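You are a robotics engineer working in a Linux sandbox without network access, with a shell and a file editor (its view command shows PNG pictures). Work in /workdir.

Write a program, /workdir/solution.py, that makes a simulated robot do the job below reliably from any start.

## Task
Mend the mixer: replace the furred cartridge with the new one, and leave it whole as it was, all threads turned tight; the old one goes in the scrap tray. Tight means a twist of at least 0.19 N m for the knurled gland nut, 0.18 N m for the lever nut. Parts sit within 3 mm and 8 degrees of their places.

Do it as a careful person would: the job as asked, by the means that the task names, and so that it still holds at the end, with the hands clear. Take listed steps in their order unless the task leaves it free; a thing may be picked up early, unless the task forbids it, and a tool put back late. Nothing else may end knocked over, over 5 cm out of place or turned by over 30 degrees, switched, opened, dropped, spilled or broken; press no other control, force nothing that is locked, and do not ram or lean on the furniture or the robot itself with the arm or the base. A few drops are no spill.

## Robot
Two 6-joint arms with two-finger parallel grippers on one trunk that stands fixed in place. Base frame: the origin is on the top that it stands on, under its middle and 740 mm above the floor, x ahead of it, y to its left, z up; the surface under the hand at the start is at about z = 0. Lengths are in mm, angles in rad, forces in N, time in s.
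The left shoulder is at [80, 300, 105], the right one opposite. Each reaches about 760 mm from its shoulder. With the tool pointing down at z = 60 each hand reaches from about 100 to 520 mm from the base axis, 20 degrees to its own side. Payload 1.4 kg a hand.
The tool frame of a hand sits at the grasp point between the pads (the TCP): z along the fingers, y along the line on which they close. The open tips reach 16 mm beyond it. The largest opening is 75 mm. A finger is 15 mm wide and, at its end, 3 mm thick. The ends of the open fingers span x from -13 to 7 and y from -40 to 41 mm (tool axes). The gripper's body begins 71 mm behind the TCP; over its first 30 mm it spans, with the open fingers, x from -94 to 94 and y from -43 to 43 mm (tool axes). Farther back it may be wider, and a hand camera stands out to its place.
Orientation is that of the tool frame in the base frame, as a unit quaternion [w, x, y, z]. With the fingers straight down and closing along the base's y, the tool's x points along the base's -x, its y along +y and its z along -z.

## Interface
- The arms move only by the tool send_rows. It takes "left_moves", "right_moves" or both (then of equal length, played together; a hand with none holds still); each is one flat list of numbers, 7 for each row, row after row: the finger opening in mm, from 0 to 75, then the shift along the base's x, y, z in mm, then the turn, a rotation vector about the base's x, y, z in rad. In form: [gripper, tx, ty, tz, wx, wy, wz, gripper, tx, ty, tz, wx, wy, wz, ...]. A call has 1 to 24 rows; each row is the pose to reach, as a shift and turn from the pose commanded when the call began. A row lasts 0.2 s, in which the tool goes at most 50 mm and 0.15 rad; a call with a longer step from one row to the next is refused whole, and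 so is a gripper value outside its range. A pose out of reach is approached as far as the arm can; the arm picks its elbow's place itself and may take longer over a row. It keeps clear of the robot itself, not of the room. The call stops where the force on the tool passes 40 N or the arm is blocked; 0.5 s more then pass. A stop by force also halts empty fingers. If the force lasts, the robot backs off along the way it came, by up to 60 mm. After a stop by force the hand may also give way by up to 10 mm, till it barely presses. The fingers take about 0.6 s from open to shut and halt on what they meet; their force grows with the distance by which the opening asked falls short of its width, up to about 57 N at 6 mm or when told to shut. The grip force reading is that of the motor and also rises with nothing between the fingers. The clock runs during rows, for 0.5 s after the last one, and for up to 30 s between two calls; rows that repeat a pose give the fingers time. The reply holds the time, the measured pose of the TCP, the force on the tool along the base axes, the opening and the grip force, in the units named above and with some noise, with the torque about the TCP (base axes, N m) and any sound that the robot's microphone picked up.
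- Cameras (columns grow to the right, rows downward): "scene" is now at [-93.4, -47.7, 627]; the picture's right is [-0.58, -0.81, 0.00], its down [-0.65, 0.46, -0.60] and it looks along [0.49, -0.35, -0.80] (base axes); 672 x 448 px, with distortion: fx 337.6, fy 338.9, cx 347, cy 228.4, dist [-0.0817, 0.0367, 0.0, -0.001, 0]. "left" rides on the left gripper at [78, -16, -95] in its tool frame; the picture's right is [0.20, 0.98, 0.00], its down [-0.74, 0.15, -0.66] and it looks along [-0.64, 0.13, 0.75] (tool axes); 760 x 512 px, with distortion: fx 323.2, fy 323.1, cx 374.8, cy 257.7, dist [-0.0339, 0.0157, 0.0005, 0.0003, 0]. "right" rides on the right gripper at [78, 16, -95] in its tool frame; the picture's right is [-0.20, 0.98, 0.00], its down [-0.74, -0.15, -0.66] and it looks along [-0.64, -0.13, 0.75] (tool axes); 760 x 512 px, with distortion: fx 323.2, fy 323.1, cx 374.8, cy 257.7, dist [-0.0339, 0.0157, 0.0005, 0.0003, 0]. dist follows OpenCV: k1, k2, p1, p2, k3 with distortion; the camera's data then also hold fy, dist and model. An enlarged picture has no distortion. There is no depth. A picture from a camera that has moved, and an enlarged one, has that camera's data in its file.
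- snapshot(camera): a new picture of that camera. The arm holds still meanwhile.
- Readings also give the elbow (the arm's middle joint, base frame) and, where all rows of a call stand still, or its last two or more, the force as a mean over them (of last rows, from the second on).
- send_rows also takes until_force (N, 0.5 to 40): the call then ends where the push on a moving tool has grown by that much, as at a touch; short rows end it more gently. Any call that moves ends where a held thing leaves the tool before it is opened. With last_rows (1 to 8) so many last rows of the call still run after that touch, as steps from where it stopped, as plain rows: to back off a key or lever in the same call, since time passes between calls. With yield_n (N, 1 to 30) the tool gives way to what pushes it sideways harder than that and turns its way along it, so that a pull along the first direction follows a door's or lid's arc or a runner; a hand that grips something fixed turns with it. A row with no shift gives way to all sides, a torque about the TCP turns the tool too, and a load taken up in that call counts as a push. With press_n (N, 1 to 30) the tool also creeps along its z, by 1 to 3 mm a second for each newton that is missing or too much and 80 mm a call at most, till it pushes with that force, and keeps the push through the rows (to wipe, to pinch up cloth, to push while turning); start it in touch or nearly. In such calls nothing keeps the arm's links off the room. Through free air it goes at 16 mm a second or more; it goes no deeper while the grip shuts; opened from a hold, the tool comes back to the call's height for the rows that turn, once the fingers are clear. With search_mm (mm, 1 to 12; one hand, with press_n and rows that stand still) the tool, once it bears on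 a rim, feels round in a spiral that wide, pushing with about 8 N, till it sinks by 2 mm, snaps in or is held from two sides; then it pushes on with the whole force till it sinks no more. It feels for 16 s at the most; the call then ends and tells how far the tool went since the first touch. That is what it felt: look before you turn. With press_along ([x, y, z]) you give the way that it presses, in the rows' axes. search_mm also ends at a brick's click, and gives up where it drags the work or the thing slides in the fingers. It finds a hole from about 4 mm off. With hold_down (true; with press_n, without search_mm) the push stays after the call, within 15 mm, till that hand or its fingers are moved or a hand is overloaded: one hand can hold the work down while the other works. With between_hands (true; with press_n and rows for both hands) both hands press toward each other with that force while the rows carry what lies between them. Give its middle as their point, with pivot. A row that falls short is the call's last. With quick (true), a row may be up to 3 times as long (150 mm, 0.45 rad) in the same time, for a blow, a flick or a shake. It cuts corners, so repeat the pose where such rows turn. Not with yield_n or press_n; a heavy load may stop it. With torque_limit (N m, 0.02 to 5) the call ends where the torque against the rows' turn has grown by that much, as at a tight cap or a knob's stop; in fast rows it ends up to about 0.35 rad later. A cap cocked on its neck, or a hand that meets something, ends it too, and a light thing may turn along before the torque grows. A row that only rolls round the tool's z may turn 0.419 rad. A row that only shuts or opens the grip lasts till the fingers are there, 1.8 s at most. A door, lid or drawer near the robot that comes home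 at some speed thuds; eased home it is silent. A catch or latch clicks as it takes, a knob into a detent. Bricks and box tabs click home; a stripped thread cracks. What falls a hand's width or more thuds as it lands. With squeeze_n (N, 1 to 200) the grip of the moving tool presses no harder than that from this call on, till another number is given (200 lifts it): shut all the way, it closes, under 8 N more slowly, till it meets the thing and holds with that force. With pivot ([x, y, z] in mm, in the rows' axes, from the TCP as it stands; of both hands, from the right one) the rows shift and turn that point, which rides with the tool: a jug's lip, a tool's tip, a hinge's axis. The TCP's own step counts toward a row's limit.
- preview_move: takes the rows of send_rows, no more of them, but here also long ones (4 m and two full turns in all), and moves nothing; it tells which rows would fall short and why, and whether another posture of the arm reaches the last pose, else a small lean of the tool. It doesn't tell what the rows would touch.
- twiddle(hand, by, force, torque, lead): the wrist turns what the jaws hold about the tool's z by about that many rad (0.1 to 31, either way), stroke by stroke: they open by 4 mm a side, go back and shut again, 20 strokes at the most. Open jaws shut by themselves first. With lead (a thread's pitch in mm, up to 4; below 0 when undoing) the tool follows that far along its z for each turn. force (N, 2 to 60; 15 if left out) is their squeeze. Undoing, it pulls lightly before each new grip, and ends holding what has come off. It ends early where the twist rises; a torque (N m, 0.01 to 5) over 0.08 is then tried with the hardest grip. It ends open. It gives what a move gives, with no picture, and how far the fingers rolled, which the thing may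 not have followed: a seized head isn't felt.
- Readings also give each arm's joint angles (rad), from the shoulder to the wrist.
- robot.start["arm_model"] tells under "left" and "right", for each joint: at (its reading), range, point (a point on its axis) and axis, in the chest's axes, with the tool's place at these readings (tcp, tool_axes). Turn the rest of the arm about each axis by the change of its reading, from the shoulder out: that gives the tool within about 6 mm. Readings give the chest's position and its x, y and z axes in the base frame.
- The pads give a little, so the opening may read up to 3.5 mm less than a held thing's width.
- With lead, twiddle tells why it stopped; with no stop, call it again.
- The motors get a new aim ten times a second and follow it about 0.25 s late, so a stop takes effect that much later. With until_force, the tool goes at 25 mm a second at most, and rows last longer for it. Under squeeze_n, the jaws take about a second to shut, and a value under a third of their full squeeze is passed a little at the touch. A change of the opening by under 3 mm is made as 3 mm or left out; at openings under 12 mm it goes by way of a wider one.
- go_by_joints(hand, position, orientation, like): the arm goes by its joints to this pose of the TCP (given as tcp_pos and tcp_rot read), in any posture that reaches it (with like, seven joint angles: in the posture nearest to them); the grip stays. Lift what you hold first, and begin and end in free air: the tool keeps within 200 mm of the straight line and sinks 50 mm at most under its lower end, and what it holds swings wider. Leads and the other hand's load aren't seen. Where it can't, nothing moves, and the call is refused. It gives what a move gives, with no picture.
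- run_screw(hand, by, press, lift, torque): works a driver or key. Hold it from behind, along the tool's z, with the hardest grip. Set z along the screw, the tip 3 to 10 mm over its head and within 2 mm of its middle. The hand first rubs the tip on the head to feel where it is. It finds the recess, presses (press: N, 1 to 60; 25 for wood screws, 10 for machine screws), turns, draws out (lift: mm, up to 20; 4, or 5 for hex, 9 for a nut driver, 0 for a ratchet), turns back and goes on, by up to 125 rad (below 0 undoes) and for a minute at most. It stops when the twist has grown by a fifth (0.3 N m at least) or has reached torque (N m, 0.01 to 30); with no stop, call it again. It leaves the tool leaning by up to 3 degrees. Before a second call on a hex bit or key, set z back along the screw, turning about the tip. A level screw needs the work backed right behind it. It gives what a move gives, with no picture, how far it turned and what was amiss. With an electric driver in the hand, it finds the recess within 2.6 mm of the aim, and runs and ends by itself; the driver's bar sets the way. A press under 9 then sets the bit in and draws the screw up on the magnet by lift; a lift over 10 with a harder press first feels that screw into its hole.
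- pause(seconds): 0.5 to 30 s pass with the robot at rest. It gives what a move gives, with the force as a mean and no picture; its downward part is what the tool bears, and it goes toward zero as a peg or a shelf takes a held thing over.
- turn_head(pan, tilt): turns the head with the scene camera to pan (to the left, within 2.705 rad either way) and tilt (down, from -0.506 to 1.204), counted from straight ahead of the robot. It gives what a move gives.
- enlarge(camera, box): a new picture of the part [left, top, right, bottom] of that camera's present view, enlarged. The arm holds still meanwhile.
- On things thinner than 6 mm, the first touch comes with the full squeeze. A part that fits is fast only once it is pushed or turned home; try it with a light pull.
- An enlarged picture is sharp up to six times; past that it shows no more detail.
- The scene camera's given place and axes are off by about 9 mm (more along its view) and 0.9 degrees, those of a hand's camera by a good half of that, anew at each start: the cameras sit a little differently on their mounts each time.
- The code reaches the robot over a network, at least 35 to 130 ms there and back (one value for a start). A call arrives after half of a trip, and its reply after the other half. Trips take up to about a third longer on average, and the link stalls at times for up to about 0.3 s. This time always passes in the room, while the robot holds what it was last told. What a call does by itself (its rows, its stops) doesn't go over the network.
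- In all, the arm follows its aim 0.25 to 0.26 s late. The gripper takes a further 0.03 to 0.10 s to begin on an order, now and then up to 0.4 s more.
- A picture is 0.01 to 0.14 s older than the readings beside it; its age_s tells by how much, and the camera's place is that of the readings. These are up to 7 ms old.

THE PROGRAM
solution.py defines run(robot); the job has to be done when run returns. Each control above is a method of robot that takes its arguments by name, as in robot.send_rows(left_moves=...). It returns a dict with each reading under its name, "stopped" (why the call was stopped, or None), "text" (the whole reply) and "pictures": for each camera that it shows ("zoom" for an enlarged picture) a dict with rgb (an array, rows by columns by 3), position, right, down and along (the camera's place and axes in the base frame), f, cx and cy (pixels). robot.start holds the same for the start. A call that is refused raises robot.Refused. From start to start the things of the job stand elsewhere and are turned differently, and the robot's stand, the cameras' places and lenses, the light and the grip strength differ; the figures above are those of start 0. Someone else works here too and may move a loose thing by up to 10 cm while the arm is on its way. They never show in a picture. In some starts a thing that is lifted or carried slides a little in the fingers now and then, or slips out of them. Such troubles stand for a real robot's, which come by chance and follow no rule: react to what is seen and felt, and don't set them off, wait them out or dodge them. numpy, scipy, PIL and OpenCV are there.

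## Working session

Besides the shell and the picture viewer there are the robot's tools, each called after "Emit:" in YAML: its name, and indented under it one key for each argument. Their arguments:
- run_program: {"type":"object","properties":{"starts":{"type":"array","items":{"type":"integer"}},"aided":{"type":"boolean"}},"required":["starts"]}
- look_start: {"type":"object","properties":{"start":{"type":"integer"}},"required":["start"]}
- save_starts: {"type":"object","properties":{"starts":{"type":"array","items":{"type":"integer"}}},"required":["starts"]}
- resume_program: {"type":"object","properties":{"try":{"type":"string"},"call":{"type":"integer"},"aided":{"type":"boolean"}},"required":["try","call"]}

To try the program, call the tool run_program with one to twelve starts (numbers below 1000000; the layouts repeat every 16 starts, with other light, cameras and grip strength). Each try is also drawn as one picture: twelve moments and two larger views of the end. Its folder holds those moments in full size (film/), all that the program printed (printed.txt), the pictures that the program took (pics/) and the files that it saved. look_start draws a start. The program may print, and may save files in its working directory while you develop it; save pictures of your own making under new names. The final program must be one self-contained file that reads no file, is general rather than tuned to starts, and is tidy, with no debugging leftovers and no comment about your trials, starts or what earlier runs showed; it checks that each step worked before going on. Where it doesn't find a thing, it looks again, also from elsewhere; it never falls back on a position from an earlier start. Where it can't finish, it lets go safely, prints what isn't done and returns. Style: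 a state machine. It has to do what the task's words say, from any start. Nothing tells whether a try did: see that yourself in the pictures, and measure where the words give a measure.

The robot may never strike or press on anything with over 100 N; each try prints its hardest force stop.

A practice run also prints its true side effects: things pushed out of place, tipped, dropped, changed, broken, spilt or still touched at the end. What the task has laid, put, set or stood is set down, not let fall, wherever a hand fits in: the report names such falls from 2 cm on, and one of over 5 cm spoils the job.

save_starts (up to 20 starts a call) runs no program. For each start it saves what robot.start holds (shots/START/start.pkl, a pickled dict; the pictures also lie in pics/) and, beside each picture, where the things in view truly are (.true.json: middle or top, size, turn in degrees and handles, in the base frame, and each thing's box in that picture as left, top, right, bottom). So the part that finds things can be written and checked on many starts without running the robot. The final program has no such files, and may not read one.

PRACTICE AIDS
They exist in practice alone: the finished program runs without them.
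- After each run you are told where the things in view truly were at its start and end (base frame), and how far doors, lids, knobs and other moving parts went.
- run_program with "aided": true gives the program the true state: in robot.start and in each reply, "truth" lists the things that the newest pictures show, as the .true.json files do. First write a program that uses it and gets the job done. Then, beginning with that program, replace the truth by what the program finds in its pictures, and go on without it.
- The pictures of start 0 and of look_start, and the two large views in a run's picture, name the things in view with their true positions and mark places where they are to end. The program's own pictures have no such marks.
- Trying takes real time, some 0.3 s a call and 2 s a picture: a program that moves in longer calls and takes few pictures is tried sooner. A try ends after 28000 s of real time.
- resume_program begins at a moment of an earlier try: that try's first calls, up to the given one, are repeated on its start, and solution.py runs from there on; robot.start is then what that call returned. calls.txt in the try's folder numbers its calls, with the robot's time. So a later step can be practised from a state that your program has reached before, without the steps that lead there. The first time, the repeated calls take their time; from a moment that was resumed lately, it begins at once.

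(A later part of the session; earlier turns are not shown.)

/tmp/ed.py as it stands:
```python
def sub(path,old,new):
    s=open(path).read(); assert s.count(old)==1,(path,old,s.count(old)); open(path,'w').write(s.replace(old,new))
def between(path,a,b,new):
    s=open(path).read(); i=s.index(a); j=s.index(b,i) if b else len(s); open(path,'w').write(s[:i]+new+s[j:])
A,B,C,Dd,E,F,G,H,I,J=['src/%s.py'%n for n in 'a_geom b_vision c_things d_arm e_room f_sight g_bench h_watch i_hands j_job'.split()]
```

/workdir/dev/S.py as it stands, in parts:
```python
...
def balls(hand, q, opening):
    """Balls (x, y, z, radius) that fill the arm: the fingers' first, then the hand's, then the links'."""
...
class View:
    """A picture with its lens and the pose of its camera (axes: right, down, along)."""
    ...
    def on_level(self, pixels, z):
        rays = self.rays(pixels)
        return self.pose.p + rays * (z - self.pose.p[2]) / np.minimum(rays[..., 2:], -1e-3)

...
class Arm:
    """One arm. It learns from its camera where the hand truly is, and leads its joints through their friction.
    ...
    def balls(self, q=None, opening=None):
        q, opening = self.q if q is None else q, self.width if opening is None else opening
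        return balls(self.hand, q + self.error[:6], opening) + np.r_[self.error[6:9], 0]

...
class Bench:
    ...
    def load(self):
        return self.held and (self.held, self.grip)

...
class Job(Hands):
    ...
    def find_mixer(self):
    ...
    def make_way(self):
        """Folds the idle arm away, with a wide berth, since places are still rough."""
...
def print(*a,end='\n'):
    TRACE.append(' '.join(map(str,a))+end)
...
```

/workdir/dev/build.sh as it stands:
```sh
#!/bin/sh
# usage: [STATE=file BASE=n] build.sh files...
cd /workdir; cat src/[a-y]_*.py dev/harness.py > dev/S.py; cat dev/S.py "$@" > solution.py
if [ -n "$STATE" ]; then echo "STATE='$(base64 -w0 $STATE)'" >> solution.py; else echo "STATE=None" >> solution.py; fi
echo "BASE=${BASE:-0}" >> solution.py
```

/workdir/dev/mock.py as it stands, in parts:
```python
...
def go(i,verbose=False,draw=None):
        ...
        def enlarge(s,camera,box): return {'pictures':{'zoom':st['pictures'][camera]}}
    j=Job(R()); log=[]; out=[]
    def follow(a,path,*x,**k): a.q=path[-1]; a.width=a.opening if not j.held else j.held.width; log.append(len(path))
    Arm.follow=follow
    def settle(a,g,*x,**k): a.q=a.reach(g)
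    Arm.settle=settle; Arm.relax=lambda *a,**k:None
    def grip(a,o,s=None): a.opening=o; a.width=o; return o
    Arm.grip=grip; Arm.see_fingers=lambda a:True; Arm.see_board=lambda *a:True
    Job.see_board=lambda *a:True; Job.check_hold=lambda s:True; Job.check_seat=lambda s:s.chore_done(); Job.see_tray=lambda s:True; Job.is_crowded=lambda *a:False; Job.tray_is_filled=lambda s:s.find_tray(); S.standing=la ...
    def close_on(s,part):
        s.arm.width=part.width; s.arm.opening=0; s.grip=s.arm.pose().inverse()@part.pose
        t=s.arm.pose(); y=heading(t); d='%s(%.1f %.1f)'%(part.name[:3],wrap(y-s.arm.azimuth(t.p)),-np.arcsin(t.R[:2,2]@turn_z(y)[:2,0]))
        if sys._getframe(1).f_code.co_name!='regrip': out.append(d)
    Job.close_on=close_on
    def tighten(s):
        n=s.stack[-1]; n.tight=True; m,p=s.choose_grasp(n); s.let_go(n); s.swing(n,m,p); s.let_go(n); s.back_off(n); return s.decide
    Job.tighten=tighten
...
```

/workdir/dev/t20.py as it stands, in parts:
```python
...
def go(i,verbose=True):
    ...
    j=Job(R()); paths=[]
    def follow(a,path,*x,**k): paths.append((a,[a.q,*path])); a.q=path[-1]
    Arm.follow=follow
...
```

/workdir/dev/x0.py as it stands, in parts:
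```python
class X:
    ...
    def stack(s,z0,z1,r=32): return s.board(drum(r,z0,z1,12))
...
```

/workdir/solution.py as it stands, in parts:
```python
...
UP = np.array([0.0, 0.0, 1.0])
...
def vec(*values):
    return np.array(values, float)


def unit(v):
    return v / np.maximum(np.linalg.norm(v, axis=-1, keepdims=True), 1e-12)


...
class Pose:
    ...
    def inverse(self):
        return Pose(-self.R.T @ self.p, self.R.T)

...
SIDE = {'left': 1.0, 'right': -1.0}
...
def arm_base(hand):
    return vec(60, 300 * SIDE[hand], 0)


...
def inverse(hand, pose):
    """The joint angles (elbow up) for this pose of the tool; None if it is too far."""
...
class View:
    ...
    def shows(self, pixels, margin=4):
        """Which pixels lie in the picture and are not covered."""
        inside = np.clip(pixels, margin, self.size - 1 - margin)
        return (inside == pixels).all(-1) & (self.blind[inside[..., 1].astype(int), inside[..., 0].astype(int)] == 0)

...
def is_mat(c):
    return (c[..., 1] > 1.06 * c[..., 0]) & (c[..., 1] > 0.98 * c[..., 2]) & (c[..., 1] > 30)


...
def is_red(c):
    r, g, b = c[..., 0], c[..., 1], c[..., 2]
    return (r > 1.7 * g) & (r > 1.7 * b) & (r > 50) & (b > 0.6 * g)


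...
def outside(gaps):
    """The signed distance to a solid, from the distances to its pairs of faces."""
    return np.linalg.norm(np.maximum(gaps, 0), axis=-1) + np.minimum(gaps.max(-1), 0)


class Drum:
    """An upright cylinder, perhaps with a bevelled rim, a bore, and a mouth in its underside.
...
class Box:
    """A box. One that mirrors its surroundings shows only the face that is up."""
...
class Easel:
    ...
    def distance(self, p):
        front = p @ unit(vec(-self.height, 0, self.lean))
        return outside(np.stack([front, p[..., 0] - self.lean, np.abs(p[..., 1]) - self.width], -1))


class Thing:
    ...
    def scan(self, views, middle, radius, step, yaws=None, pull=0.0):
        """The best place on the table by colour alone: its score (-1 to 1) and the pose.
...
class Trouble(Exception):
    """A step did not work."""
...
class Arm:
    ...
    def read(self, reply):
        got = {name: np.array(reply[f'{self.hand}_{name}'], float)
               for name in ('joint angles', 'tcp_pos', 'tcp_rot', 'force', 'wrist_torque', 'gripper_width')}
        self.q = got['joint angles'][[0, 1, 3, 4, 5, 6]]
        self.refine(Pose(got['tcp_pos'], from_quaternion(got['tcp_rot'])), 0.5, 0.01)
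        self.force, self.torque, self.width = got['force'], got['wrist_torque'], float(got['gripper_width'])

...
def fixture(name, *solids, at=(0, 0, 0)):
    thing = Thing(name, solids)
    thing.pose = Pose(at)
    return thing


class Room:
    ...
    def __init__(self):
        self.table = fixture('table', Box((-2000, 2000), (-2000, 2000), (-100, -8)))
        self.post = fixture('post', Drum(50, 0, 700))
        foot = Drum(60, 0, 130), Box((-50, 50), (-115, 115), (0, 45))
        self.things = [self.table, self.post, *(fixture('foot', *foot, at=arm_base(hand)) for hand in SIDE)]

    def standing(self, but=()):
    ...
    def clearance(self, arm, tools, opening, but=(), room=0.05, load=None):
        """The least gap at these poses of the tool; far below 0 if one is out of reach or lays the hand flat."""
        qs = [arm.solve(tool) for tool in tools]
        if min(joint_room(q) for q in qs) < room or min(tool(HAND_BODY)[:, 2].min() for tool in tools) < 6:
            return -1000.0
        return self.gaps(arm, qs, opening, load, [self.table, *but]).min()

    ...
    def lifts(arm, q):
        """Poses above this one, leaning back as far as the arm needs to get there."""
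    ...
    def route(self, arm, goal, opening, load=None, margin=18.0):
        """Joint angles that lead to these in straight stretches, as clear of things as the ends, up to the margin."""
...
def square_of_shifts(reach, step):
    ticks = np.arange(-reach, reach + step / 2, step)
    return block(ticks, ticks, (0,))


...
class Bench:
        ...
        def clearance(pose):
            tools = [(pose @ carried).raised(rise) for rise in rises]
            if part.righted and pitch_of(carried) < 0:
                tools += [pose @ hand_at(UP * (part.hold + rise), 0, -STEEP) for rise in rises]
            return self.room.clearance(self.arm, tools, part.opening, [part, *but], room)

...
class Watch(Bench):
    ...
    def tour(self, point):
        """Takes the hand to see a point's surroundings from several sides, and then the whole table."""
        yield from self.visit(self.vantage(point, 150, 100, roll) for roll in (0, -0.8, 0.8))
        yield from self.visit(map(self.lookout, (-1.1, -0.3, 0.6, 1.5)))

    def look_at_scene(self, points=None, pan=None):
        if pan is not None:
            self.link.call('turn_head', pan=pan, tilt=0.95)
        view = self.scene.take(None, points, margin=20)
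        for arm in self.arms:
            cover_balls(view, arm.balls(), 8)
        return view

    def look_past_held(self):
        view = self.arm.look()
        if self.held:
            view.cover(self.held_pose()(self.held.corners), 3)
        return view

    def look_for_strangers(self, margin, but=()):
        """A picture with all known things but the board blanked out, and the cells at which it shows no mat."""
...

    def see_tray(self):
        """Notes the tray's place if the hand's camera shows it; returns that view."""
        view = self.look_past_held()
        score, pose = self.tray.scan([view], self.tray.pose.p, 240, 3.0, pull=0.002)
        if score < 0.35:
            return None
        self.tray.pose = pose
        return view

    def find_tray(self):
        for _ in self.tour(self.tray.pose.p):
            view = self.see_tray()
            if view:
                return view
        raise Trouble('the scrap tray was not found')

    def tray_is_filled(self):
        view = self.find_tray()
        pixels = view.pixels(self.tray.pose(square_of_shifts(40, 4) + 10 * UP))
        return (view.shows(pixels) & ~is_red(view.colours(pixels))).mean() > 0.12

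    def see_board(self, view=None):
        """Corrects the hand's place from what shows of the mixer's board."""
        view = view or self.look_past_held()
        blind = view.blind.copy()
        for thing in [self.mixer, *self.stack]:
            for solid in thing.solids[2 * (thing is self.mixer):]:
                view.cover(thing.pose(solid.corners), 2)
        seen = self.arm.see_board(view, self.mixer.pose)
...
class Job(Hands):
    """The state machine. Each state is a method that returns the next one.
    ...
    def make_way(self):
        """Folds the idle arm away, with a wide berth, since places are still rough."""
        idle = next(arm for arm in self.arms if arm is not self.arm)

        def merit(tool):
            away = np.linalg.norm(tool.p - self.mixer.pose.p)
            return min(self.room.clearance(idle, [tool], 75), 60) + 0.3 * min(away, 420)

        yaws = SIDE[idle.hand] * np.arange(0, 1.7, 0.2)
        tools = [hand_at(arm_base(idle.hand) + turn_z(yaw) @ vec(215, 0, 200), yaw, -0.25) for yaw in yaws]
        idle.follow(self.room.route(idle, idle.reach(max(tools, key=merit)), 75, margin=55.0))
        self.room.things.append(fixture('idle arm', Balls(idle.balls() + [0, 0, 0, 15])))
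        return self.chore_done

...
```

```bash
cd /workdir && cp solution.py dev/solution_run033.py && cp -r src dev/src_v7 && python3 - <<'EOF'
exec(open('/tmp/ed.py').read())
sub(C,'''        front = p @ unit(vec(-self.height, 0, self.lean))
        return outside(np.stack([front, p[..., 0] - self.lean, np.abs(p[..., 1]) - self.width], -1))''',
'''        front, back, top = p @ unit(vec(-self.height, 0, self.lean)), p[..., 0] - self.lean, p[..., 2] - self.height
        return outside(np.stack([np.max([front, back, top], axis=0), np.abs(p[..., 1]) - self.width], -1))''')
sub(E,'''        foot = Drum(60, 0, 130), Box((-50, 50), (-115, 115), (0, 45))
        self.things = [self.table, self.post, *(fixture('foot', *foot, at=arm_base(hand)) for hand in SIDE)]''',
'''        foot = Drum(60, 0, 130), Box((-50, 50), (-115, 115), (0, 45))
        self.feet = [fixture('foot', *foot, at=arm_base(hand)) for hand in SIDE]
        self.things = [self.table, self.post, *self.feet]''')
sub(J,'''        """Folds the idle arm away, with a wide berth, since places are still rough."""''',
'''        """Lifts the idle arm and folds it away, with a wide berth, since places are still rough."""''')
sub(J,'self.room.clearance(idle, [tool], 75), 60)','self.room.clearance(idle, [tool], 75, self.room.feet), 60)')
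sub(J,'''        idle.follow(self.room.route(idle''','''        idle.follow(self.room.lifts(idle, idle.q))
        idle.follow(self.room.route(idle''')
between(H,'    def see_tray(self):','    def tray_is_filled','''    def find_tray(self):
        """Notes the tray's place; returns the view that shows it."""
        for _ in self.tour(self.tray.pose.p):
            view = self.look_past_held()
            score, pose = self.tray.scan([view], self.tray.pose.p, 240, 3.0, pull=0.002)
            if score > 0.35:
                self.tray.pose = pose
                return view
        raise Trouble('the scrap tray was not found')

    def tray_has_moved(self):
        """Whether mat shows well inside the tray's place, or its red well outside; a part of it in view will do."""
        view, grid = self.look_for_strangers(6, [self.tray])[0], square_of_shifts(130, 5)
        pixels, out = view.pixels(self.tray.pose(grid + 18 * UP)), np.abs(grid).max(1)
        colours = view.colours(pixels)
        wrong = (is_mat(colours) & (out < 38)) | (is_red(colours) & (out > 88))
        return (view.shows(pixels) & wrong).sum() > 8

''')
sub(J,'''        self.see_tray()
        if np.abs(self.tray.pose.inverse()(place.p)[:2]).max() > 34:
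''','''        if self.tray_has_moved():
''')
sub('dev/t20.py','def follow(a,path,*x,**k): paths','def follow(a,path,*x,**k): path=list(path); paths')
sub('dev/mock.py','def follow(a,path,*x,**k): a.q','def follow(a,path,*x,**k): path=list(path); a.q')
sub('dev/mock.py','Job.see_tray=lambda s:True;','Job.tray_has_moved=lambda s:False; Job.find_tray=lambda s:next(s.tour(s.tray.pose.p));')
EOF
dev/build.sh dev/w.py; python3 dev/t20.py 200 203 206 214 2 5 8 11 14 0 1 4 13 | cut -c1-200
```

```text
200 true [286.44 251.07   0.  ] 57.0 found (array([17.01, -2.71,  0.  ]), np.float64(0.2)) plan 0.3s
   left [0.19 0.07 1.61 1.46 1.56 0.19] [299. 243. 162.] 7/7 8/7 10/7 11/7 12/7 14/7 15/7 17/7 18/7 19/7 21/7
   left [ 0.19 -0.09  1.58  1.44  1.55  0.18] [296. 244. 201.] 21/7 23/7 26/7 29/7 31/7 34/7 37/7 40/7 42/7 45/7 48/5
   left [ 0.18 -0.2   1.49  1.45  1.54  0.18] [294. 244. 251.] 48/5 50/5 53/5 55/5 58/5 61/5 63/3 66/3 69/3 71/1 74/1
   left [ 0.17 -0.25  1.32  1.48  1.52  0.17] [292. 245. 309.] 74/1 76/1 79/0 82/0 84/0 87/0 90/0 92/0 95/0 98/0 101/0
   left [ 0.14 -0.25  0.9   1.49  1.48  0.17] [288. 246. 426.] 101/0 105/0 110/0 115/0 120/0 126/0 131/0 131/24 131/24 131/24 131/24
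   left [-2.04 -0.24  1.45  1.43  1.57  0.  ] [-51. 517. 271.] 131/24 126/0 111/0 96/0 81/0 70/0 57/8 71/8 107/12 132/24 131/24
   left [-1.6  -0.23  1.65  1.46  1.57 -0.  ] [ 54. 512. 213.] 131/24 131/24 131/24 131/24 131/24 123/14 112/14 101/14 90/14 79/14 68/14
203 true [321.58 262.97   0.  ] 44.0 found (array([ 0.96, -7.01,  0.  ]), np.float64(0.2)) plan 0.0s
   left [0.19 0.07 1.6  1.47 1.56 0.19] [299. 243. 163.] 31/7 33/7 34/7 35/7 37/7 38/7 40/7 41/7 42/7 44/7 45/7
   left [ 0.19 -0.08  1.58  1.45  1.55  0.18] [296. 244. 203.] 45/7 48/7 51/7 54/7 57/7 60/7 63/7 66/7 69/7 72/7 76/7
   left [ 0.18 -0.2   1.48  1.46  1.54  0.18] [294. 244. 252.] 76/7 79/7 82/7 85/7 88/7 91/3 94/3 97/3 99/3 102/3 105/3
   left [ 0.17 -0.25  1.31  1.49  1.52  0.17] [291. 245. 311.] 105/3 108/3 111/3 114/3 116/0 119/0 122/0 124/0 127/0 130/0 133/0
   left [-1.2  -0.27  1.57  1.49  1.57 -0.  ] [136. 496. 242.] 133/0 110/0 90/0 75/0 64/0 57/0 55/0 54/8 51/11 56/11 76/13
   left [-1.2  -0.23  1.65  1.46  1.57  0.  ] [137. 497. 213.] 76/13 74/13 73/13 71/13 70/13 68/13 67/13 65/13 64/13 63/13 62/13
206 true [284.42 263.19   0.  ] 43.0 found (array([ 13.49, -17.44,   0.  ]), np.float64(-0.2)) plan 0.1s
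   left [ 0.02 -0.34  1.8   1.18  1.56  0.02] [306. 294. 208.] 12/0 13/0 14/0 16/0 17/0 18/0 20/0 21/0 23/0 24/0 26/0
   left [ 0.02 -0.28  1.59  1.33  1.56  0.02] [306. 294. 248.] 26/0 27/0 29/0 31/0 33/0 35/0 36/0 38/0 40/0 42/0 44/0
   left [ 0.02 -0.26  1.38  1.42  1.56  0.02] [305. 294. 298.] 44/0 46/0 48/0 51/0 53/0 55/0 58/0 60/0 62/0 65/0 67/0
   left [ 0.01 -0.29  1.21  1.42  1.56  0.02] [303. 294. 356.] 67/0 70/0 72/0 75/0 77/0 80/0 83/0 86/0 89/0 92/0 95/0
   left [-1.4  -0.37  1.51  1.46  1.57 -0.  ] [ 95. 505. 281.] 95/0 77/0 63/0 55/0 50/0 51/0 50/8 50/8 54/8 72/8 96/8
   left [-1.4  -0.23  1.65  1.46  1.57 -0.  ] [ 96. 509. 213.] 96/8 94/8 91/8 89/8 87/8 85/13 82/13 79/13 77/13 75/13 73/13
214 true [511.61  14.94   0.  ] 12.0 found (array([3.72, 7.02, 0.  ]), np.float64(-1.4)) plan 0.0s
   right [0.01 0.35 1.28 1.42 1.56 0.01] [ 397. -294.  155.] 167/7 170/7 172/7 174/7 176/7 179/7 181/7 184/7 186/7 188/7 191/7
   right [0.01 0.28 1.2  1.46 1.56 0.01] [ 395. -294.  195.] 191/7 193/7 196/7 199/7 201/7 204/7 207/7 210/7 213/7 216/7 219/7
   right [0.01 0.15 1.18 1.42 1.55 0.01] [ 393. -294.  244.] 219/7 223/7 227/7 230/3 233/3 236/3 239/3 243/3 246/3 249/3 253/3
   right [0.01 0.06 1.07 1.42 1.55 0.01] [ 391. -294.  303.] 253/3 255/0 258/0 260/0 263/0 266/0 269/0 272/0 275/0 278/0 281/0
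   right [ 0.   -0.23  1.65  1.46  1.57  0.  ] [ 272. -300.  213.] 281/0 286/0 292/0 298/0 304/0 310/0 315/3 321/3 326/3 332/3 338/7
2 true [240.95 273.65   0.  ] 35.0 found (array([ 3.79, 11.86,  0.  ]), np.float64(-0.1)) plan 0.2s
   left [0.   0.42 0.99 1.21 1.56 0.01] [500. 297. 215.] -28/23 -26/23 -25/23 -24/23 -23/23 -21/23 -20/23 -18/23 -17/23 -15/23 -14/23
   left [0.   0.37 0.92 1.23 1.56 0.01] [499. 297. 254.] -14/23 -12/23 -11/23 -9/23 -7/23 -6/23 -4/23 -2/23 -1/23 0/23 2/23
   left [0.   0.39 0.71 1.32 1.56 0.01] [498. 297. 303.] 2/23 4/23 5/23 7/23 10/23 14/23 18/23 21/23 25/23 28/23 32/23
   left [0.   0.31 0.67 1.24 1.56 0.01] [496. 297. 362.] 32/23 35/23 38/23 41/23 45/23 48/23 51/23 55/23 58/23 61/23 65/23
   left [0.   0.12 0.87 0.93 1.56 0.01] [494. 297. 428.] 65/23 67/23 70/23 73/23 76/23 79/23 82/23 85/23 88/23 91/23 94/23
   left [-2.   -0.24  1.45  1.43  1.57  0.  ] [-42. 522. 271.] 94/23 85/23 76/23 68/23 61/23 61/23 82/8 102/12 139/12 175/24 175/24
   left [-1.6  -0.23  1.65  1.46  1.57 -0.  ] [ 54. 512. 213.] 175/24 175/24 175/24 175/24 165/12 154/12 143/12 132/12 122/12 111/12 100/8
5 true [254.97 299.08   0.  ] 50.0 found (array([ 7.02, -1.4 ,  0.  ]), np.float64(-1.8)) plan 0.2s
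   left [0.19 0.07 1.63 1.45 1.56 0.19] [298. 243. 157.] 16/7 17/7 18/7 20/7 21/7 22/7 24/7 25/7 27/7 28/7 29/7
   left [ 0.19 -0.09  1.61  1.43  1.55  0.19] [296. 244. 196.] 29/7 32/7 35/7 38/7 41/7 44/7 46/7 49/7 52/7 55/7 58/7
   left [ 0.18 -0.21  1.52  1.43  1.54  0.18] [294. 244. 246.] 58/7 61/7 64/7 67/7 70/3 73/3 76/3 78/3 81/3 84/3 87/3
   left [ 0.17 -0.27  1.35  1.46  1.52  0.18] [291. 245. 304.] 87/3 89/3 92/1 95/0 97/0 100/0 103/0 106/0 108/0 111/0 114/0
   left [ 0.13 -0.27  0.95  1.47  1.47  0.18] [288. 246. 421.] 114/0 119/0 123/0 128/0 133/0 138/0 144/0 149/0 155/0 161/0 168/0
   left [-1.6  -0.37  1.51  1.46  1.57 -0.  ] [ 54. 508. 281.] 168/0 132/0 109/0 95/0 81/0 68/0 54/0 45/8 44/8 55/8 83/8
   left [-1.6  -0.23  1.65  1.46  1.57 -0.  ] [ 54. 512. 213.] 83/8 80/8 77/8 75/8 72/8 70/8 68/8 65/8 63/8 61/8 59/13
8 true [286.44 251.07   0.  ] 57.0 found (array([-3.72, -0.51,  0.  ]), np.float64(0.8)) plan 0.3s
   left [0.19 0.07 1.61 1.46 1.56 0.19] [299. 243. 161.] 7/7 8/7 9/7 11/7 12/7 14/7 15/7 16/7 18/7 19/7 21/7
   left [ 0.19 -0.09  1.59  1.44  1.55  0.18] [296. 244. 201.] 21/7 23/7 26/7 29/7 31/7 34/7 37/7 39/7 42/7 45/7 48/5
   left [ 0.18 -0.2   1.49  1.45  1.54  0.18] [294. 244. 250.] 48/5 50/5 53/5 55/5 58/5 61/5 63/3 66/3 69/3 71/1 74/1
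   left [ 0.17 -0.26  1.32  1.48  1.52  0.17] [292. 245. 309.] 74/1 76/1 79/0 81/0 84/0 87/0 89/0 92/0 95/0 98/0 101/0
   left [ 0.14 -0.25  0.91  1.49  1.48  0.17] [288. 246. 425.] 101/0 105/0 110/0 115/0 120/0 126/0 131/0 131/24 131/24 131/24 131/24
   left [-2.04 -0.24  1.45  1.43  1.57  0.  ] [-51. 517. 271.] 131/24 126/0 111/0 96/0 81/0 70/0 57/8 71/8 107/12 132/24 131/24
   left [-1.6  -0.23  1.65  1.46  1.57 -0.  ] [ 54. 512. 213.] 131/24 131/24 131/24 131/24 131/24 123/14 112/14 101/14 90/14 79/14 68/14
11 true [321.58 262.97   0.  ] 44.0 found (array([  0.55, -17.29,   0.  ]), np.float64(-0.5)) plan 0.0s
   left [0.19 0.07 1.6  1.47 1.56 0.19] [299. 243. 163.] 31/7 33/7 34/7 35/7 37/7 38/7 39/7 41/7 42/7 44/7 45/7
   left [ 0.19 -0.08  1.57  1.45  1.55  0.18] [296. 244. 203.] 45/7 48/7 51/7 54/7 57/7 60/7 63/7 66/7 69/7 72/7 75/7
   left [ 0.18 -0.19  1.48  1.46  1.54  0.18] [294. 245. 252.] 75/7 79/7 82/7 85/7 88/7 91/3 94/3 97/3 99/3 102/3 105/3
   left [ 0.17 -0.25  1.3   1.49  1.52  0.17] [292. 245. 311.] 105/3 108/3 111/3 114/3 116/0 119/0 122/0 124/0 127/0 130/0 133/0
   left [-1.2  -0.27  1.57  1.49  1.57 -0.  ] [136. 496. 242.] 133/0 110/0 90/0 75/0 64/0 57/0 55/0 54/8 51/11 56/11 76/13
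   left [-1.2  -0.23  1.65  1.46  1.57  0.  ] [137. 497. 213.] 76/13 74/13 73/13 71/13 70/13 68/13 67/13 65/13 64/13 63/13 62/13
14 true [285.42 263.19   0.  ] 43.0 found (array([0.24, 4.66, 0.  ]), np.float64(-0.3)) plan 0.1s
   left [ 0.02 -0.34  1.8   1.18  1.56  0.02] [307. 294. 209.] 12/0 13/0 15/0 16/0 18/0 19/0 20/0 22/0 23/0 25/0 26/0
   left [ 0.02 -0.28  1.58  1.33  1.56  0.02] [307. 294. 249.] 26/0 28/0 30/0 31/0 33/0 35/0 37/0 39/0 41/0 43/0 45/0
   left [ 0.02 -0.26  1.38  1.42  1.56  0.02] [306. 294. 298.] 45/0 47/0 49/0 51/0 53/0 56/0 58/0 60/0 63/0 65/0 68/0
   left [ 0.01 -0.29  1.21  1.42  1.56  0.02] [304. 294. 357.] 68/0 70/0 73/0 75/0 78/0 81/0 84/0 86/0 89/0 93/0 96/0
   left [-1.4  -0.37  1.51  1.46  1.57 -0.  ] [ 95. 505. 281.] 96/0 78/0 64/0 55/0 51/0 52/0 51/8 50/8 55/8 73/8 97/8
   left [-1.4  -0.23  1.65  1.46  1.57 -0.  ] [ 96. 509. 213.] 97/8 95/8 92/8 90/8 88/8 86/13 83/13 80/13 78/13 76/13 74/13
0 true [448.03 -42.09   0.  ] 6.0 found (array([ 14.42, -12.17,   0.  ]), np.float64(-0.5)) plan 0.0s
   left [0.01 0.34 1.33 1.38 1.56 0.01] [395. 294. 148.] 72/15 73/15 75/15 76/15 78/15 79/15 81/15 83/15 84/15 86/15 88/15
   left [0.01 0.27 1.26 1.43 1.56 0.01] [394. 294. 188.] 88/15 90/15 92/15 94/15 96/15 99/15 101/15 103/15 106/15 108/15 111/15
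   left [0.01 0.12 1.24 1.38 1.56 0.01] [392. 294. 237.] 111/15 114/15 117/15 121/15 125/15 128/15 132/15 136/11 138/11 141/11 144/11
   left [0.01 0.03 1.14 1.38 1.55 0.01] [389. 294. 296.] 144/11 147/11 149/11 152/11 155/11 157/8 160/8 162/8 165/8 168/8 171/8
   left [-0.   -0.23  1.65  1.46  1.57 -0.  ] [272. 300. 213.] 171/8 177/8 183/8 189/8 195/11 200/11 206/11 212/11 218/11 224/15 228/15
1 true [551.03 121.91   0.  ] 6.0 found (array([20.16,  8.65,  0.  ]), np.float64(-0.2)) plan 0.0s
   right [0.01 0.35 1.28 1.42 1.56 0.01] [ 397. -294.  155.] 232/7 234/7 236/7 238/7 240/7 242/7 244/7 246/7 248/7 250/7 252/7
   right [0.01 0.28 1.2  1.46 1.56 0.01] [ 396. -294.  194.] 252/7 254/7 256/7 259/7 261/7 263/7 266/7 268/7 271/7 274/7 276/7
   right [0.01 0.15 1.19 1.42 1.56 0.01] [ 393. -294.  244.] 276/7 280/7 283/7 287/7 290/7 294/3 297/3 299/3 302/3 305/3 308/3
   right [0.01 0.06 1.07 1.42 1.55 0.01] [ 391. -294.  302.] 308/3 311/3 314/3 316/0 318/0 321/0 324/0 326/0 329/0 332/0 335/0
   right [ 0.   -0.23  1.65  1.46  1.57  0.  ] [ 272. -300.  213.] 335/0 340/0 345/0 350/0 355/0 361/3 365/3 370/3 375/3 381/3 385/7
4 true [ 449.63 -176.95    0.  ] -3.0 found (array([ 3.3 , -2.94,  0.  ]), np.float64(-0.2)) plan 0.0s
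   left [0.01 0.34 1.33 1.38 1.56 0.01] [396. 294. 147.] 214/15 215/15 216/15 217/15 218/15 219/15 220/15 221/15 222/15 223/15 225/15
   left [0.01 0.27 1.26 1.42 1.56 0.01] [395. 294. 187.] 225/15 226/15 227/15 229/15 230/15 232/15 234/15 235/15 237/15 239/15 240/15
   left [0.01 0.12 1.25 1.38 1.56 0.01] [393. 294. 236.] 240/15 243/15 245/15 248/15 250/15 253/15 256/15 258/15 261/15 264/15 267/13
   left [0.01 0.03 1.14 1.37 1.55 0.01] [390. 294. 295.] 267/13 269/13 272/13 274/11 276/11 278/11 281/9 283/9 285/8 287/8 289/8
   left [-0.   -0.23  1.65  1.46  1.57 -0.  ] [272. 300. 213.] 289/8 294/8 298/8 302/11 306/11 310/11 314/11 319/15 322/15 325/15 328/15
13 true [ 452.97 -248.29    0.  ] -13.0 found (array([16.58, -4.32,  0.  ]), np.float64(-0.7)) plan 0.0s
   left [0.01 0.44 1.23 1.47 1.56 0.01] [398. 293. 137.] 303/15 303/15 304/15 305/15 306/15 307/15 307/15 308/15 309/15 310/15 311/15
   left [0.01 0.26 1.31 1.38 1.56 0.01] [395. 293. 177.] 311/15 313/15 314/15 316/15 318/15 321/15 323/15 325/15 327/15 329/15 332/15
   left [0.01 0.22 1.15 1.47 1.56 0.01] [394. 293. 227.] 332/15 334/15 336/15 338/15 340/15 342/15 344/15 346/15 348/15 351/15 353/13
   left [0.01 0.13 1.04 1.48 1.55 0.01] [391. 293. 286.] 353/13 355/13 358/13 360/13 363/13 366/13 368/13 371/11 373/9 376/9 378/8
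   left [-0.   -0.23  1.65  1.46  1.57 -0.  ] [272. 300. 213.] 378/8 382/9 386/9 389/11 393/11 397/11 400/11 404/13 407/15 410/15 413/15
```

```bash
cd /workdir && python3 - <<'EOF' 2>&1 | cut -c1-200
import sys; sys.path.insert(0,'dev')
from t20 import *
import t20
st=pickle.load(open('shots/2/start.pkl','rb')); v=View(st['pictures']['scene']); s=672/760
for px in ((388,167),(320,215),(10,425),(60,392)):
    p=v.on_level(np.array(px)*s,0); print('wall foot',p.round(),(p[0]+p[1])/2**.5)
for i in (2,5,8,11,14,200,206):
    st=pickle.load(open('shots/%d/start.pkl'%i,'rb'))
    paths=[]
    class R:
        start=st; Refused=KeyError
        def snapshot(s,camera): return {'pictures':{camera:st['pictures'][camera]}}
        def enlarge(s,camera,box): return {'pictures':{'zoom':st['pictures'][camera]}}
    j=Job(R())
    def follow(a,path,*x,**k): path=list(path); paths.append((a,[a.q,*path])); a.q=path[-1]
    Arm.follow=follow; j.find_mixer(); j.make_way(); m=0
    for a,path in paths:
        for p,q in zip(path,path[1:]):
            for t in np.linspace(0,1,11):
                b=balls(a.hand,p+(q-p)*t,75); m=max(m,((b[:,0]+b[:,1])/2**.5+b[:,3]).max())
    b=balls('left',paths[0][1][0],75)
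    print(i,'farthest toward wall %.0f'%m,'at start %.0f'%((b[:,0]+b[:,1])/2**.5+b[:,3]).max())
EOF
python3 dev/mock.py 2>&1 | cut -c1-60
```

```text
wall foot [961. -93.   0.] 613.7261960989471
wall foot [701. 149.   0.] 600.965966589908
wall foot [143. 698.   0.] 594.7643573617227
wall foot [193. 653.   0.] 598.0900937255391
2 farthest toward wall 658 at start 631
5 farthest toward wall 505 at start 481
8 farthest toward wall 529 at start 481
11 farthest toward wall 532 at start 481
14 farthest toward wall 512 at start 493
200 farthest toward wall 529 at start 481
206 farthest toward wall 512 at start 493
0 right 2.9s lev(0.0 -0.2) arc3.6 ->(384,-120) lev(-0.8 -0.2
1 left 4.1s lev(-0.0 -0.2) arc3.2 ->(240,96) lev(0.5 -0.2) -
2 right 3.7s lev(-0.0 -0.3) arc2.2 ->(144,-36) lev(-0.4 -0.2
3 right 2.9s lev(0.0 -0.2) arc3.6 ->(168,-60) lev(-0.6 -0.2)
4 right 2.8s lev(-0.0 -0.2) arc3.4 ->(384,-108) lev(-0.5 -0.
5 right 4.2s lev(0.0 -0.3) arc2.4 ->(144,-48) lev(-0.5 -0.2)
6 left 3.6s lev(-0.0 -0.2) arc3.4 ->(348,312) lev(0.5 -0.2) 
7 left 3.7s lev(-0.0 -0.2) arc3.2 ->(228,96) lev(0.5 -0.2) -
8 right 3.8s lev(-0.0 -0.3) arc2.4 ->(324,-36) lev(-0.4 -0.2
9 right 2.9s lev(-0.0 -0.2) arc3.4 ->(192,-72) lev(-0.6 -0.2
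10 right 3.2s lev(0.0 -0.2) arc3.6 ->(132,-48) lev(-0.7 -0.2
11 right 4.2s lev(-0.0 -0.2) arc2.2 ->(168,-60) lev(-0.4 -0.
12 right 2.9s lev(-0.0 -0.2) arc2.4 ->(372,-120) lev(-0.2 -0
13 right 3.0s lev(-0.0 -0.2) arc3.6 ->(312,-24) lev(-0.4 -0.
14 right 3.7s lev(-0.0 -0.3) arc2.4 ->(144,-48) lev(-0.5 -0.
15 right 2.9s lev(0.0 -0.2) arc3.6 ->(384,-204) lev(-0.7 -0.
```

```bash
cd /workdir && cat > dev/exp_open.py <<'EOF'


def _stop(j): j.look_at_scene(); return None
Job.take_hold=_stop
EOF
dev/build.sh dev/w.py dev/exp_open.py; python3 -c "import ast;ast.parse(open('solution.py').read())"
```

```text
(no output)
```

Emit:
run_program:
  starts: [200,216,232,168,162,226,242,258,213,229,222,238]
  aided: true

```text
start 200: the program ran to its end; ended at 36 s after 20 calls; force stops 0; side effects: none; picture: runs/035_start200/film.png
truly, at the start (base frame, mm): new cartridge middle [115.0, 2.0, 45.0], turned 21.0 degrees; chrome sleeve middle [198.0, 85.0, 69.0], turned -45.0 degrees; mixer lever middle [178.0, 65.0, 108.0], turned -45.0 degrees; lever nut middle [198.0, 85.0, 124.0], turned -45.0 degrees; scrap tray top [403.0, -148.0, 4.0], turned -45.0 degrees; leaflet middle [339.0, 332.0, 133.0], turned -33.0 degrees; scrap tray middle [403.0, -148.0, 13.0], turned -45.0 degrees; body wash bottle middle [456.0, -477.0, 52.0], turned -36.0 degrees
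truly, at the end (base frame, mm): new cartridge middle [115.0, 2.0, 45.0], turned 21.0 degrees; chrome sleeve middle [198.0, 85.0, 69.0], turned -45.0 degrees; mixer lever middle [178.0, 65.0, 108.0], turned -45.0 degrees; lever nut middle [198.0, 85.0, 124.0], turned -45.0 degrees; scrap tray top [403.0, -148.0, 4.0], turned -45.0 degrees; body wash bottle middle [456.0, -477.0, 52.0], turned -36.0 degrees; scrap tray middle [403.0, -148.0, 13.0], turned -45.0 degrees; leaflet middle [339.0, 332.0, 133.0], turned -33.0 degrees
end [19] 35s == take_hold  ['lev']

start 216: the program ran to its end; ended at 37 s after 20 calls; force stops 0; side effects: none; picture: runs/035_start216/film.png
truly, at the start (base frame, mm): new cartridge middle [115.0, 2.0, 45.0], turned 21.0 degrees; chrome sleeve middle [198.0, 85.0, 69.0], turned -45.0 degrees; mixer lever middle [178.0, 65.0, 108.0], turned -45.0 degrees; lever nut middle [198.0, 85.0, 124.0], turned -45.0 degrees; scrap tray top [403.0, -148.0, 4.0], turned -45.0 degrees; leaflet middle [339.0, 332.0, 133.0], turned -33.0 degrees; scrap tray middle [403.0, -148.0, 13.0], turned -45.0 degrees; body wash bottle middle [456.0, -477.0, 52.0], turned -36.0 degrees
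truly, at the end (base frame, mm): new cartridge middle [115.0, 2.0, 45.0], turned 21.0 degrees; chrome sleeve middle [198.0, 85.0, 69.0], turned -45.0 degrees; mixer lever middle [178.0, 65.0, 108.0], turned -45.0 degrees; lever nut middle [198.0, 85.0, 124.0], turned -45.0 degrees; scrap tray top [403.0, -148.0, 4.0], turned -45.0 degrees; body wash bottle middle [456.0, -477.0, 52.0], turned -36.0 degrees; scrap tray middle [403.0, -148.0, 13.0], turned -45.0 degrees; leaflet middle [339.0, 332.0, 133.0], turned -33.0 degrees
end [19] 36s == take_hold  ['lev']

start 232: the program ran to its end; ended at 36 s after 20 calls; force stops 0; side effects: none; picture: runs/035_start232/film.png
truly, at the start (base frame, mm): new cartridge middle [115.0, 2.0, 45.0], turned 21.0 degrees; chrome sleeve middle [198.0, 85.0, 69.0], turned -45.0 degrees; mixer lever middle [178.0, 65.0, 108.0], turned -45.0 degrees; lever nut middle [198.0, 85.0, 124.0], turned -45.0 degrees; scrap tray top [403.0, -148.0, 4.0], turned -45.0 degrees; leaflet middle [339.0, 332.0, 133.0], turned -33.0 degrees; scrap tray middle [403.0, -148.0, 13.0], turned -45.0 degrees; body wash bottle middle [456.0, -477.0, 52.0], turned -36.0 degrees
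truly, at the end (base frame, mm): new cartridge middle [115.0, 2.0, 45.0], turned 21.0 degrees; chrome sleeve middle [198.0, 85.0, 69.0], turned -45.0 degrees; mixer lever middle [178.0, 65.0, 108.0], turned -45.0 degrees; lever nut middle [198.0, 85.0, 124.0], turned -45.0 degrees; scrap tray top [403.0, -148.0, 4.0], turned -45.0 degrees; body wash bottle middle [456.0, -477.0, 52.0], turned -36.0 degrees; scrap tray middle [403.0, -148.0, 13.0], turned -45.0 degrees; leaflet middle [339.0, 332.0, 133.0], turned -33.0 degrees
end [19] 35s == take_hold  ['lev']

start 168: the program ran to its end; ended at 38 s after 20 calls; force stops 0; side effects: none; picture: runs/035_start168/film.png
truly, at the start (base frame, mm): new cartridge middle [115.0, 2.0, 45.0], turned 21.0 degrees; chrome sleeve middle [198.0, 85.0, 69.0], turned -45.0 degrees; mixer lever middle [178.0, 65.0, 108.0], turned -45.0 degrees; lever nut middle [198.0, 85.0, 124.0], turned -45.0 degrees; scrap tray top [403.0, -148.0, 4.0], turned -45.0 degrees; leaflet middle [339.0, 332.0, 133.0], turned -33.0 degrees; scrap tray middle [403.0, -148.0, 13.0], turned -45.0 degrees; body wash bottle middle [456.0, -477.0, 52.0], turned -36.0 degrees
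truly, at the end (base frame, mm): new cartridge middle [115.0, 2.0, 45.0], turned 21.0 degrees; chrome sleeve middle [198.0, 85.0, 69.0], turned -45.0 degrees; mixer lever middle [178.0, 65.0, 108.0], turned -45.0 degrees; lever nut middle [198.0, 85.0, 124.0], turned -45.0 degrees; scrap tray top [403.0, -148.0, 4.0], turned -45.0 degrees; body wash bottle middle [456.0, -477.0, 52.0], turned -36.0 degrees; scrap tray middle [403.0, -148.0, 13.0], turned -45.0 degrees; leaflet middle [339.0, 332.0, 133.0], turned -33.0 degrees
end [19] 37s == take_hold  ['lev']

start 162: the program ran to its end; ended at 35 s after 20 calls; force stops 0; side effects: none; picture: runs/035_start162/film.png
truly, at the start (base frame, mm): new cartridge middle [475.0, -62.0, 45.0], turned -152.0 degrees; chrome sleeve middle [198.0, 85.0, 69.0], turned -45.0 degrees; mixer lever middle [178.0, 65.0, 108.0], turned -45.0 degrees; lever nut middle [198.0, 85.0, 124.0], turned -45.0 degrees; scrap tray top [403.0, -148.0, 4.0], turned -45.0 degrees; scrap tray middle [403.0, -148.0, 13.0], turned -45.0 degrees; leaflet middle [324.0, 336.0, 133.0], turned -54.0 degrees; body wash bottle middle [456.0, -477.0, 52.0], turned -36.0 degrees
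truly, at the end (base frame, mm): new cartridge middle [475.0, -62.0, 45.0], turned -152.0 degrees; chrome sleeve middle [198.0, 85.0, 69.0], turned -45.0 degrees; mixer lever middle [178.0, 65.0, 108.0], turned -45.0 degrees; lever nut middle [198.0, 85.0, 124.0], turned -45.0 degrees; scrap tray top [403.0, -148.0, 4.0], turned -45.0 degrees; body wash bottle middle [456.0, -477.0, 52.0], turned -36.0 degrees; leaflet middle [323.0, 333.0, 133.0], turned -54.0 degrees; scrap tray middle [403.0, -148.0, 13.0], turned -45.0 degrees
end [19] 34s == take_hold  ['lev']

start 226: the program ran to its end; ended at 35 s after 20 calls; force stops 0; side effects: none; picture: runs/035_start226/film.png
truly, at the start (base frame, mm): new cartridge middle [475.0, -62.0, 45.0], turned -152.0 degrees; chrome sleeve middle [198.0, 85.0, 69.0], turned -45.0 degrees; mixer lever middle [178.0, 65.0, 108.0], turned -45.0 degrees; lever nut middle [198.0, 85.0, 124.0], turned -45.0 degrees; scrap tray top [403.0, -148.0, 4.0], turned -45.0 degrees; scrap tray middle [403.0, -148.0, 13.0], turned -45.0 degrees; leaflet middle [325.0, 337.0, 133.0], turned -53.0 degrees; body wash bottle middle [456.0, -477.0, 52.0], turned -36.0 degrees
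truly, at the end (base frame, mm): new cartridge middle [475.0, -62.0, 45.0], turned -152.0 degrees; chrome sleeve middle [198.0, 85.0, 69.0], turned -45.0 degrees; mixer lever middle [178.0, 65.0, 108.0], turned -45.0 degrees; lever nut middle [198.0, 85.0, 124.0], turned -45.0 degrees; scrap tray top [403.0, -148.0, 4.0], turned -45.0 degrees; body wash bottle middle [456.0, -477.0, 52.0], turned -36.0 degrees; leaflet middle [322.0, 331.0, 133.0], turned -55.0 degrees; scrap tray middle [403.0, -148.0, 13.0], turned -45.0 degrees
end [19] 34s == take_hold  ['lev']

start 242: the program ran to its end; ended at 30 s after 18 calls; force stops 0; side effects: none; picture: runs/035_start242/film.png
truly, at the start (base frame, mm): new cartridge middle [475.0, -62.0, 45.0], turned -152.0 degrees; chrome sleeve middle [198.0, 85.0, 69.0], turned -45.0 degrees; mixer lever middle [178.0, 65.0, 108.0], turned -45.0 degrees; lever nut middle [198.0, 85.0, 124.0], turned -45.0 degrees; scrap tray top [403.0, -148.0, 4.0], turned -45.0 degrees; scrap tray middle [403.0, -148.0, 13.0], turned -45.0 degrees; leaflet middle [326.0, 339.0, 133.0], turned -53.0 degrees; body wash bottle middle [456.0, -477.0, 52.0], turned -36.0 degrees
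truly, at the end (base frame, mm): new cartridge middle [475.0, -62.0, 45.0], turned -152.0 degrees; chrome sleeve middle [198.0, 85.0, 69.0], turned -45.0 degrees; mixer lever middle [178.0, 65.0, 108.0], turned -45.0 degrees; lever nut middle [198.0, 85.0, 124.0], turned -45.0 degrees; scrap tray top [403.0, -148.0, 4.0], turned -45.0 degrees; body wash bottle middle [456.0, -477.0, 52.0], turned -36.0 degrees; leaflet middle [322.0, 332.0, 133.0], turned -55.0 degrees; scrap tray middle [403.0, -148.0, 13.0], turned -45.0 degrees
end [17] 29s == take_hold  ['lev']

start 258: the program ran to its end; ended at 27 s after 17 calls; force stops 0; side effects: none; picture: runs/035_start258/film.png
truly, at the start (base frame, mm): new cartridge middle [475.0, -62.0, 45.0], turned -152.0 degrees; chrome sleeve middle [198.0, 85.0, 69.0], turned -45.0 degrees; mixer lever middle [178.0, 65.0, 108.0], turned -45.0 degrees; lever nut middle [198.0, 85.0, 124.0], turned -45.0 degrees; scrap tray top [403.0, -148.0, 4.0], turned -45.0 degrees; scrap tray middle [403.0, -148.0, 13.0], turned -45.0 degrees; body wash bottle middle [456.0, -477.0, 52.0], turned -36.0 degrees; leaflet middle [325.0, 337.0, 133.0], turned -53.0 degrees
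truly, at the end (base frame, mm): new cartridge middle [475.0, -62.0, 45.0], turned -152.0 degrees; chrome sleeve middle [198.0, 85.0, 69.0], turned -45.0 degrees; mixer lever middle [178.0, 65.0, 108.0], turned -45.0 degrees; lever nut middle [198.0, 85.0, 124.0], turned -45.0 degrees; scrap tray top [403.0, -148.0, 4.0], turned -45.0 degrees; body wash bottle middle [456.0, -477.0, 52.0], turned -36.0 degrees; scrap tray middle [403.0, -148.0, 13.0], turned -45.0 degrees; leaflet middle [325.0, 337.0, 133.0], turned -53.0 degrees
end [16] 26s == take_hold  ['lev']

start 213: the program ran to its end; ended at 32 s after 20 calls; force stops 0; side effects: none; picture: runs/035_start213/film.png
truly, at the start (base frame, mm): new cartridge middle [311.0, 151.0, 45.0], turned 117.0 degrees; chrome sleeve middle [198.0, 85.0, 69.0], turned -45.0 degrees; mixer lever middle [178.0, 65.0, 108.0], turned -45.0 degrees; lever nut middle [198.0, 85.0, 124.0], turned -45.0 degrees; scrap tray top [373.0, -47.0, 4.0], turned -21.0 degrees; leaflet middle [317.0, 373.0, 133.0], turned -40.0 degrees; body wash bottle middle [456.0, -477.0, 52.0], turned -36.0 degrees; scrap tray middle [373.0, -47.0, 13.0], turned -21.0 degrees
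truly, at the end (base frame, mm): new cartridge middle [311.0, 151.0, 45.0], turned 117.0 degrees; chrome sleeve middle [198.0, 85.0, 69.0], turned -45.0 degrees; mixer lever middle [178.0, 65.0, 108.0], turned -45.0 degrees; lever nut middle [198.0, 85.0, 124.0], turned -45.0 degrees; scrap tray top [373.0, -47.0, 4.0], turned -21.0 degrees; body wash bottle middle [456.0, -477.0, 52.0], turned -36.0 degrees; leaflet middle [317.0, 373.0, 133.0], turned -40.0 degrees; scrap tray middle [373.0, -47.0, 13.0], turned -21.0 degrees
end [19] 31s == take_hold  ['lev']

start 229: the program ran to its end; ended at 33 s after 20 calls; force stops 0; side effects: none; picture: runs/035_start229/film.png
truly, at the start (base frame, mm): new cartridge middle [311.0, 151.0, 45.0], turned 117.0 degrees; chrome sleeve middle [198.0, 85.0, 69.0], turned -45.0 degrees; mixer lever middle [178.0, 65.0, 108.0], turned -45.0 degrees; lever nut middle [198.0, 85.0, 124.0], turned -45.0 degrees; scrap tray top [373.0, -47.0, 4.0], turned -21.0 degrees; leaflet middle [317.0, 373.0, 133.0], turned -40.0 degrees; body wash bottle middle [456.0, -477.0, 52.0], turned -36.0 degrees; scrap tray middle [373.0, -47.0, 13.0], turned -21.0 degrees
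truly, at the end (base frame, mm): new cartridge middle [311.0, 151.0, 45.0], turned 117.0 degrees; chrome sleeve middle [198.0, 85.0, 69.0], turned -45.0 degrees; mixer lever middle [178.0, 65.0, 108.0], turned -45.0 degrees; lever nut middle [198.0, 85.0, 124.0], turned -45.0 degrees; scrap tray top [373.0, -47.0, 4.0], turned -21.0 degrees; body wash bottle middle [456.0, -477.0, 52.0], turned -36.0 degrees; leaflet middle [317.0, 373.0, 133.0], turned -40.0 degrees; scrap tray middle [373.0, -47.0, 13.0], turned -21.0 degrees
end [19] 32s == take_hold  ['lev']

start 222: the program ran to its end; ended at 30 s after 19 calls; force stops 0; side effects: none; picture: runs/035_start222/film.png
truly, at the start (base frame, mm): new cartridge middle [266.0, 145.0, 45.0], turned -172.0 degrees; chrome sleeve middle [198.0, 85.0, 69.0], turned -45.0 degrees; mixer lever middle [178.0, 65.0, 108.0], turned -45.0 degrees; lever nut middle [198.0, 85.0, 124.0], turned -45.0 degrees; scrap tray top [347.0, -21.0, 4.0], turned -41.0 degrees; leaflet middle [355.0, 329.0, 133.0], turned -47.0 degrees; body wash bottle middle [456.0, -477.0, 52.0], turned -36.0 degrees; scrap tray middle [347.0, -21.0, 13.0], turned -41.0 degrees
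truly, at the end (base frame, mm): new cartridge middle [266.0, 145.0, 45.0], turned -172.0 degrees; chrome sleeve middle [198.0, 85.0, 69.0], turned -45.0 degrees; mixer lever middle [178.0, 65.0, 108.0], turned -45.0 degrees; lever nut middle [198.0, 85.0, 124.0], turned -45.0 degrees; scrap tray top [347.0, -21.0, 4.0], turned -41.0 degrees; body wash bottle middle [456.0, -477.0, 52.0], turned -36.0 degrees; leaflet middle [355.0, 329.0, 133.0], turned -47.0 degrees; scrap tray middle [347.0, -21.0, 13.0], turned -41.0 degrees
end [18] 29s == take_hold  ['lev']

start 238: the program ran to its end; ended at 31 s after 19 calls; force stops 0; side effects: none; picture: runs/035_start238/film.png
truly, at the start (base frame, mm): new cartridge middle [266.0, 145.0, 45.0], turned -172.0 degrees; chrome sleeve middle [198.0, 85.0, 69.0], turned -45.0 degrees; mixer lever middle [178.0, 65.0, 108.0], turned -45.0 degrees; lever nut middle [198.0, 85.0, 124.0], turned -45.0 degrees; scrap tray top [347.0, -21.0, 4.0], turned -41.0 degrees; leaflet middle [354.0, 328.0, 133.0], turned -47.0 degrees; body wash bottle middle [456.0, -477.0, 52.0], turned -36.0 degrees; scrap tray middle [347.0, -21.0, 13.0], turned -41.0 degrees
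truly, at the end (base frame, mm): new cartridge middle [266.0, 145.0, 45.0], turned -172.0 degrees; chrome sleeve middle [198.0, 85.0, 69.0], turned -45.0 degrees; mixer lever middle [178.0, 65.0, 108.0], turned -45.0 degrees; lever nut middle [198.0, 85.0, 124.0], turned -45.0 degrees; scrap tray top [347.0, -21.0, 4.0], turned -41.0 degrees; body wash bottle middle [456.0, -477.0, 52.0], turned -36.0 degrees; leaflet middle [354.0, 328.0, 133.0], turned -47.0 degrees; scrap tray middle [347.0, -21.0, 13.0], turned -41.0 degrees
end [18] 30s == take_hold  ['lev']
```

```bash
cd /workdir && cat src/*.py > solution.py && python3 dev/lint.py solution.py | grep -v "unused local"; awk 'length>120' solution.py; wc -l solution.py; python3 -c "print([(s,s%16) for s in (304,305,306,309,310,311,312,313,315,317,318,319)])"
```

```text
stored never read set()
read never stored ['FRICTION', 'LAG_ROWS', 'PLAY', 'PULSE_NOISE', 'Refused', 'STIFFNESS', 'cycle', 'default_rng', 'edges', 'get', 'heappop', 'heappush', 'integers', 'inv', 'islice', 'join', 'namedtuple', 'normal', 'pinv', 'pop', 'product', 'svd']
2310 solution.py
[(304, 0), (305, 1), (306, 2), (309, 5), (310, 6), (311, 7), (312, 8), (313, 9), (315, 11), (317, 13), (318, 14), (319, 15)]
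```

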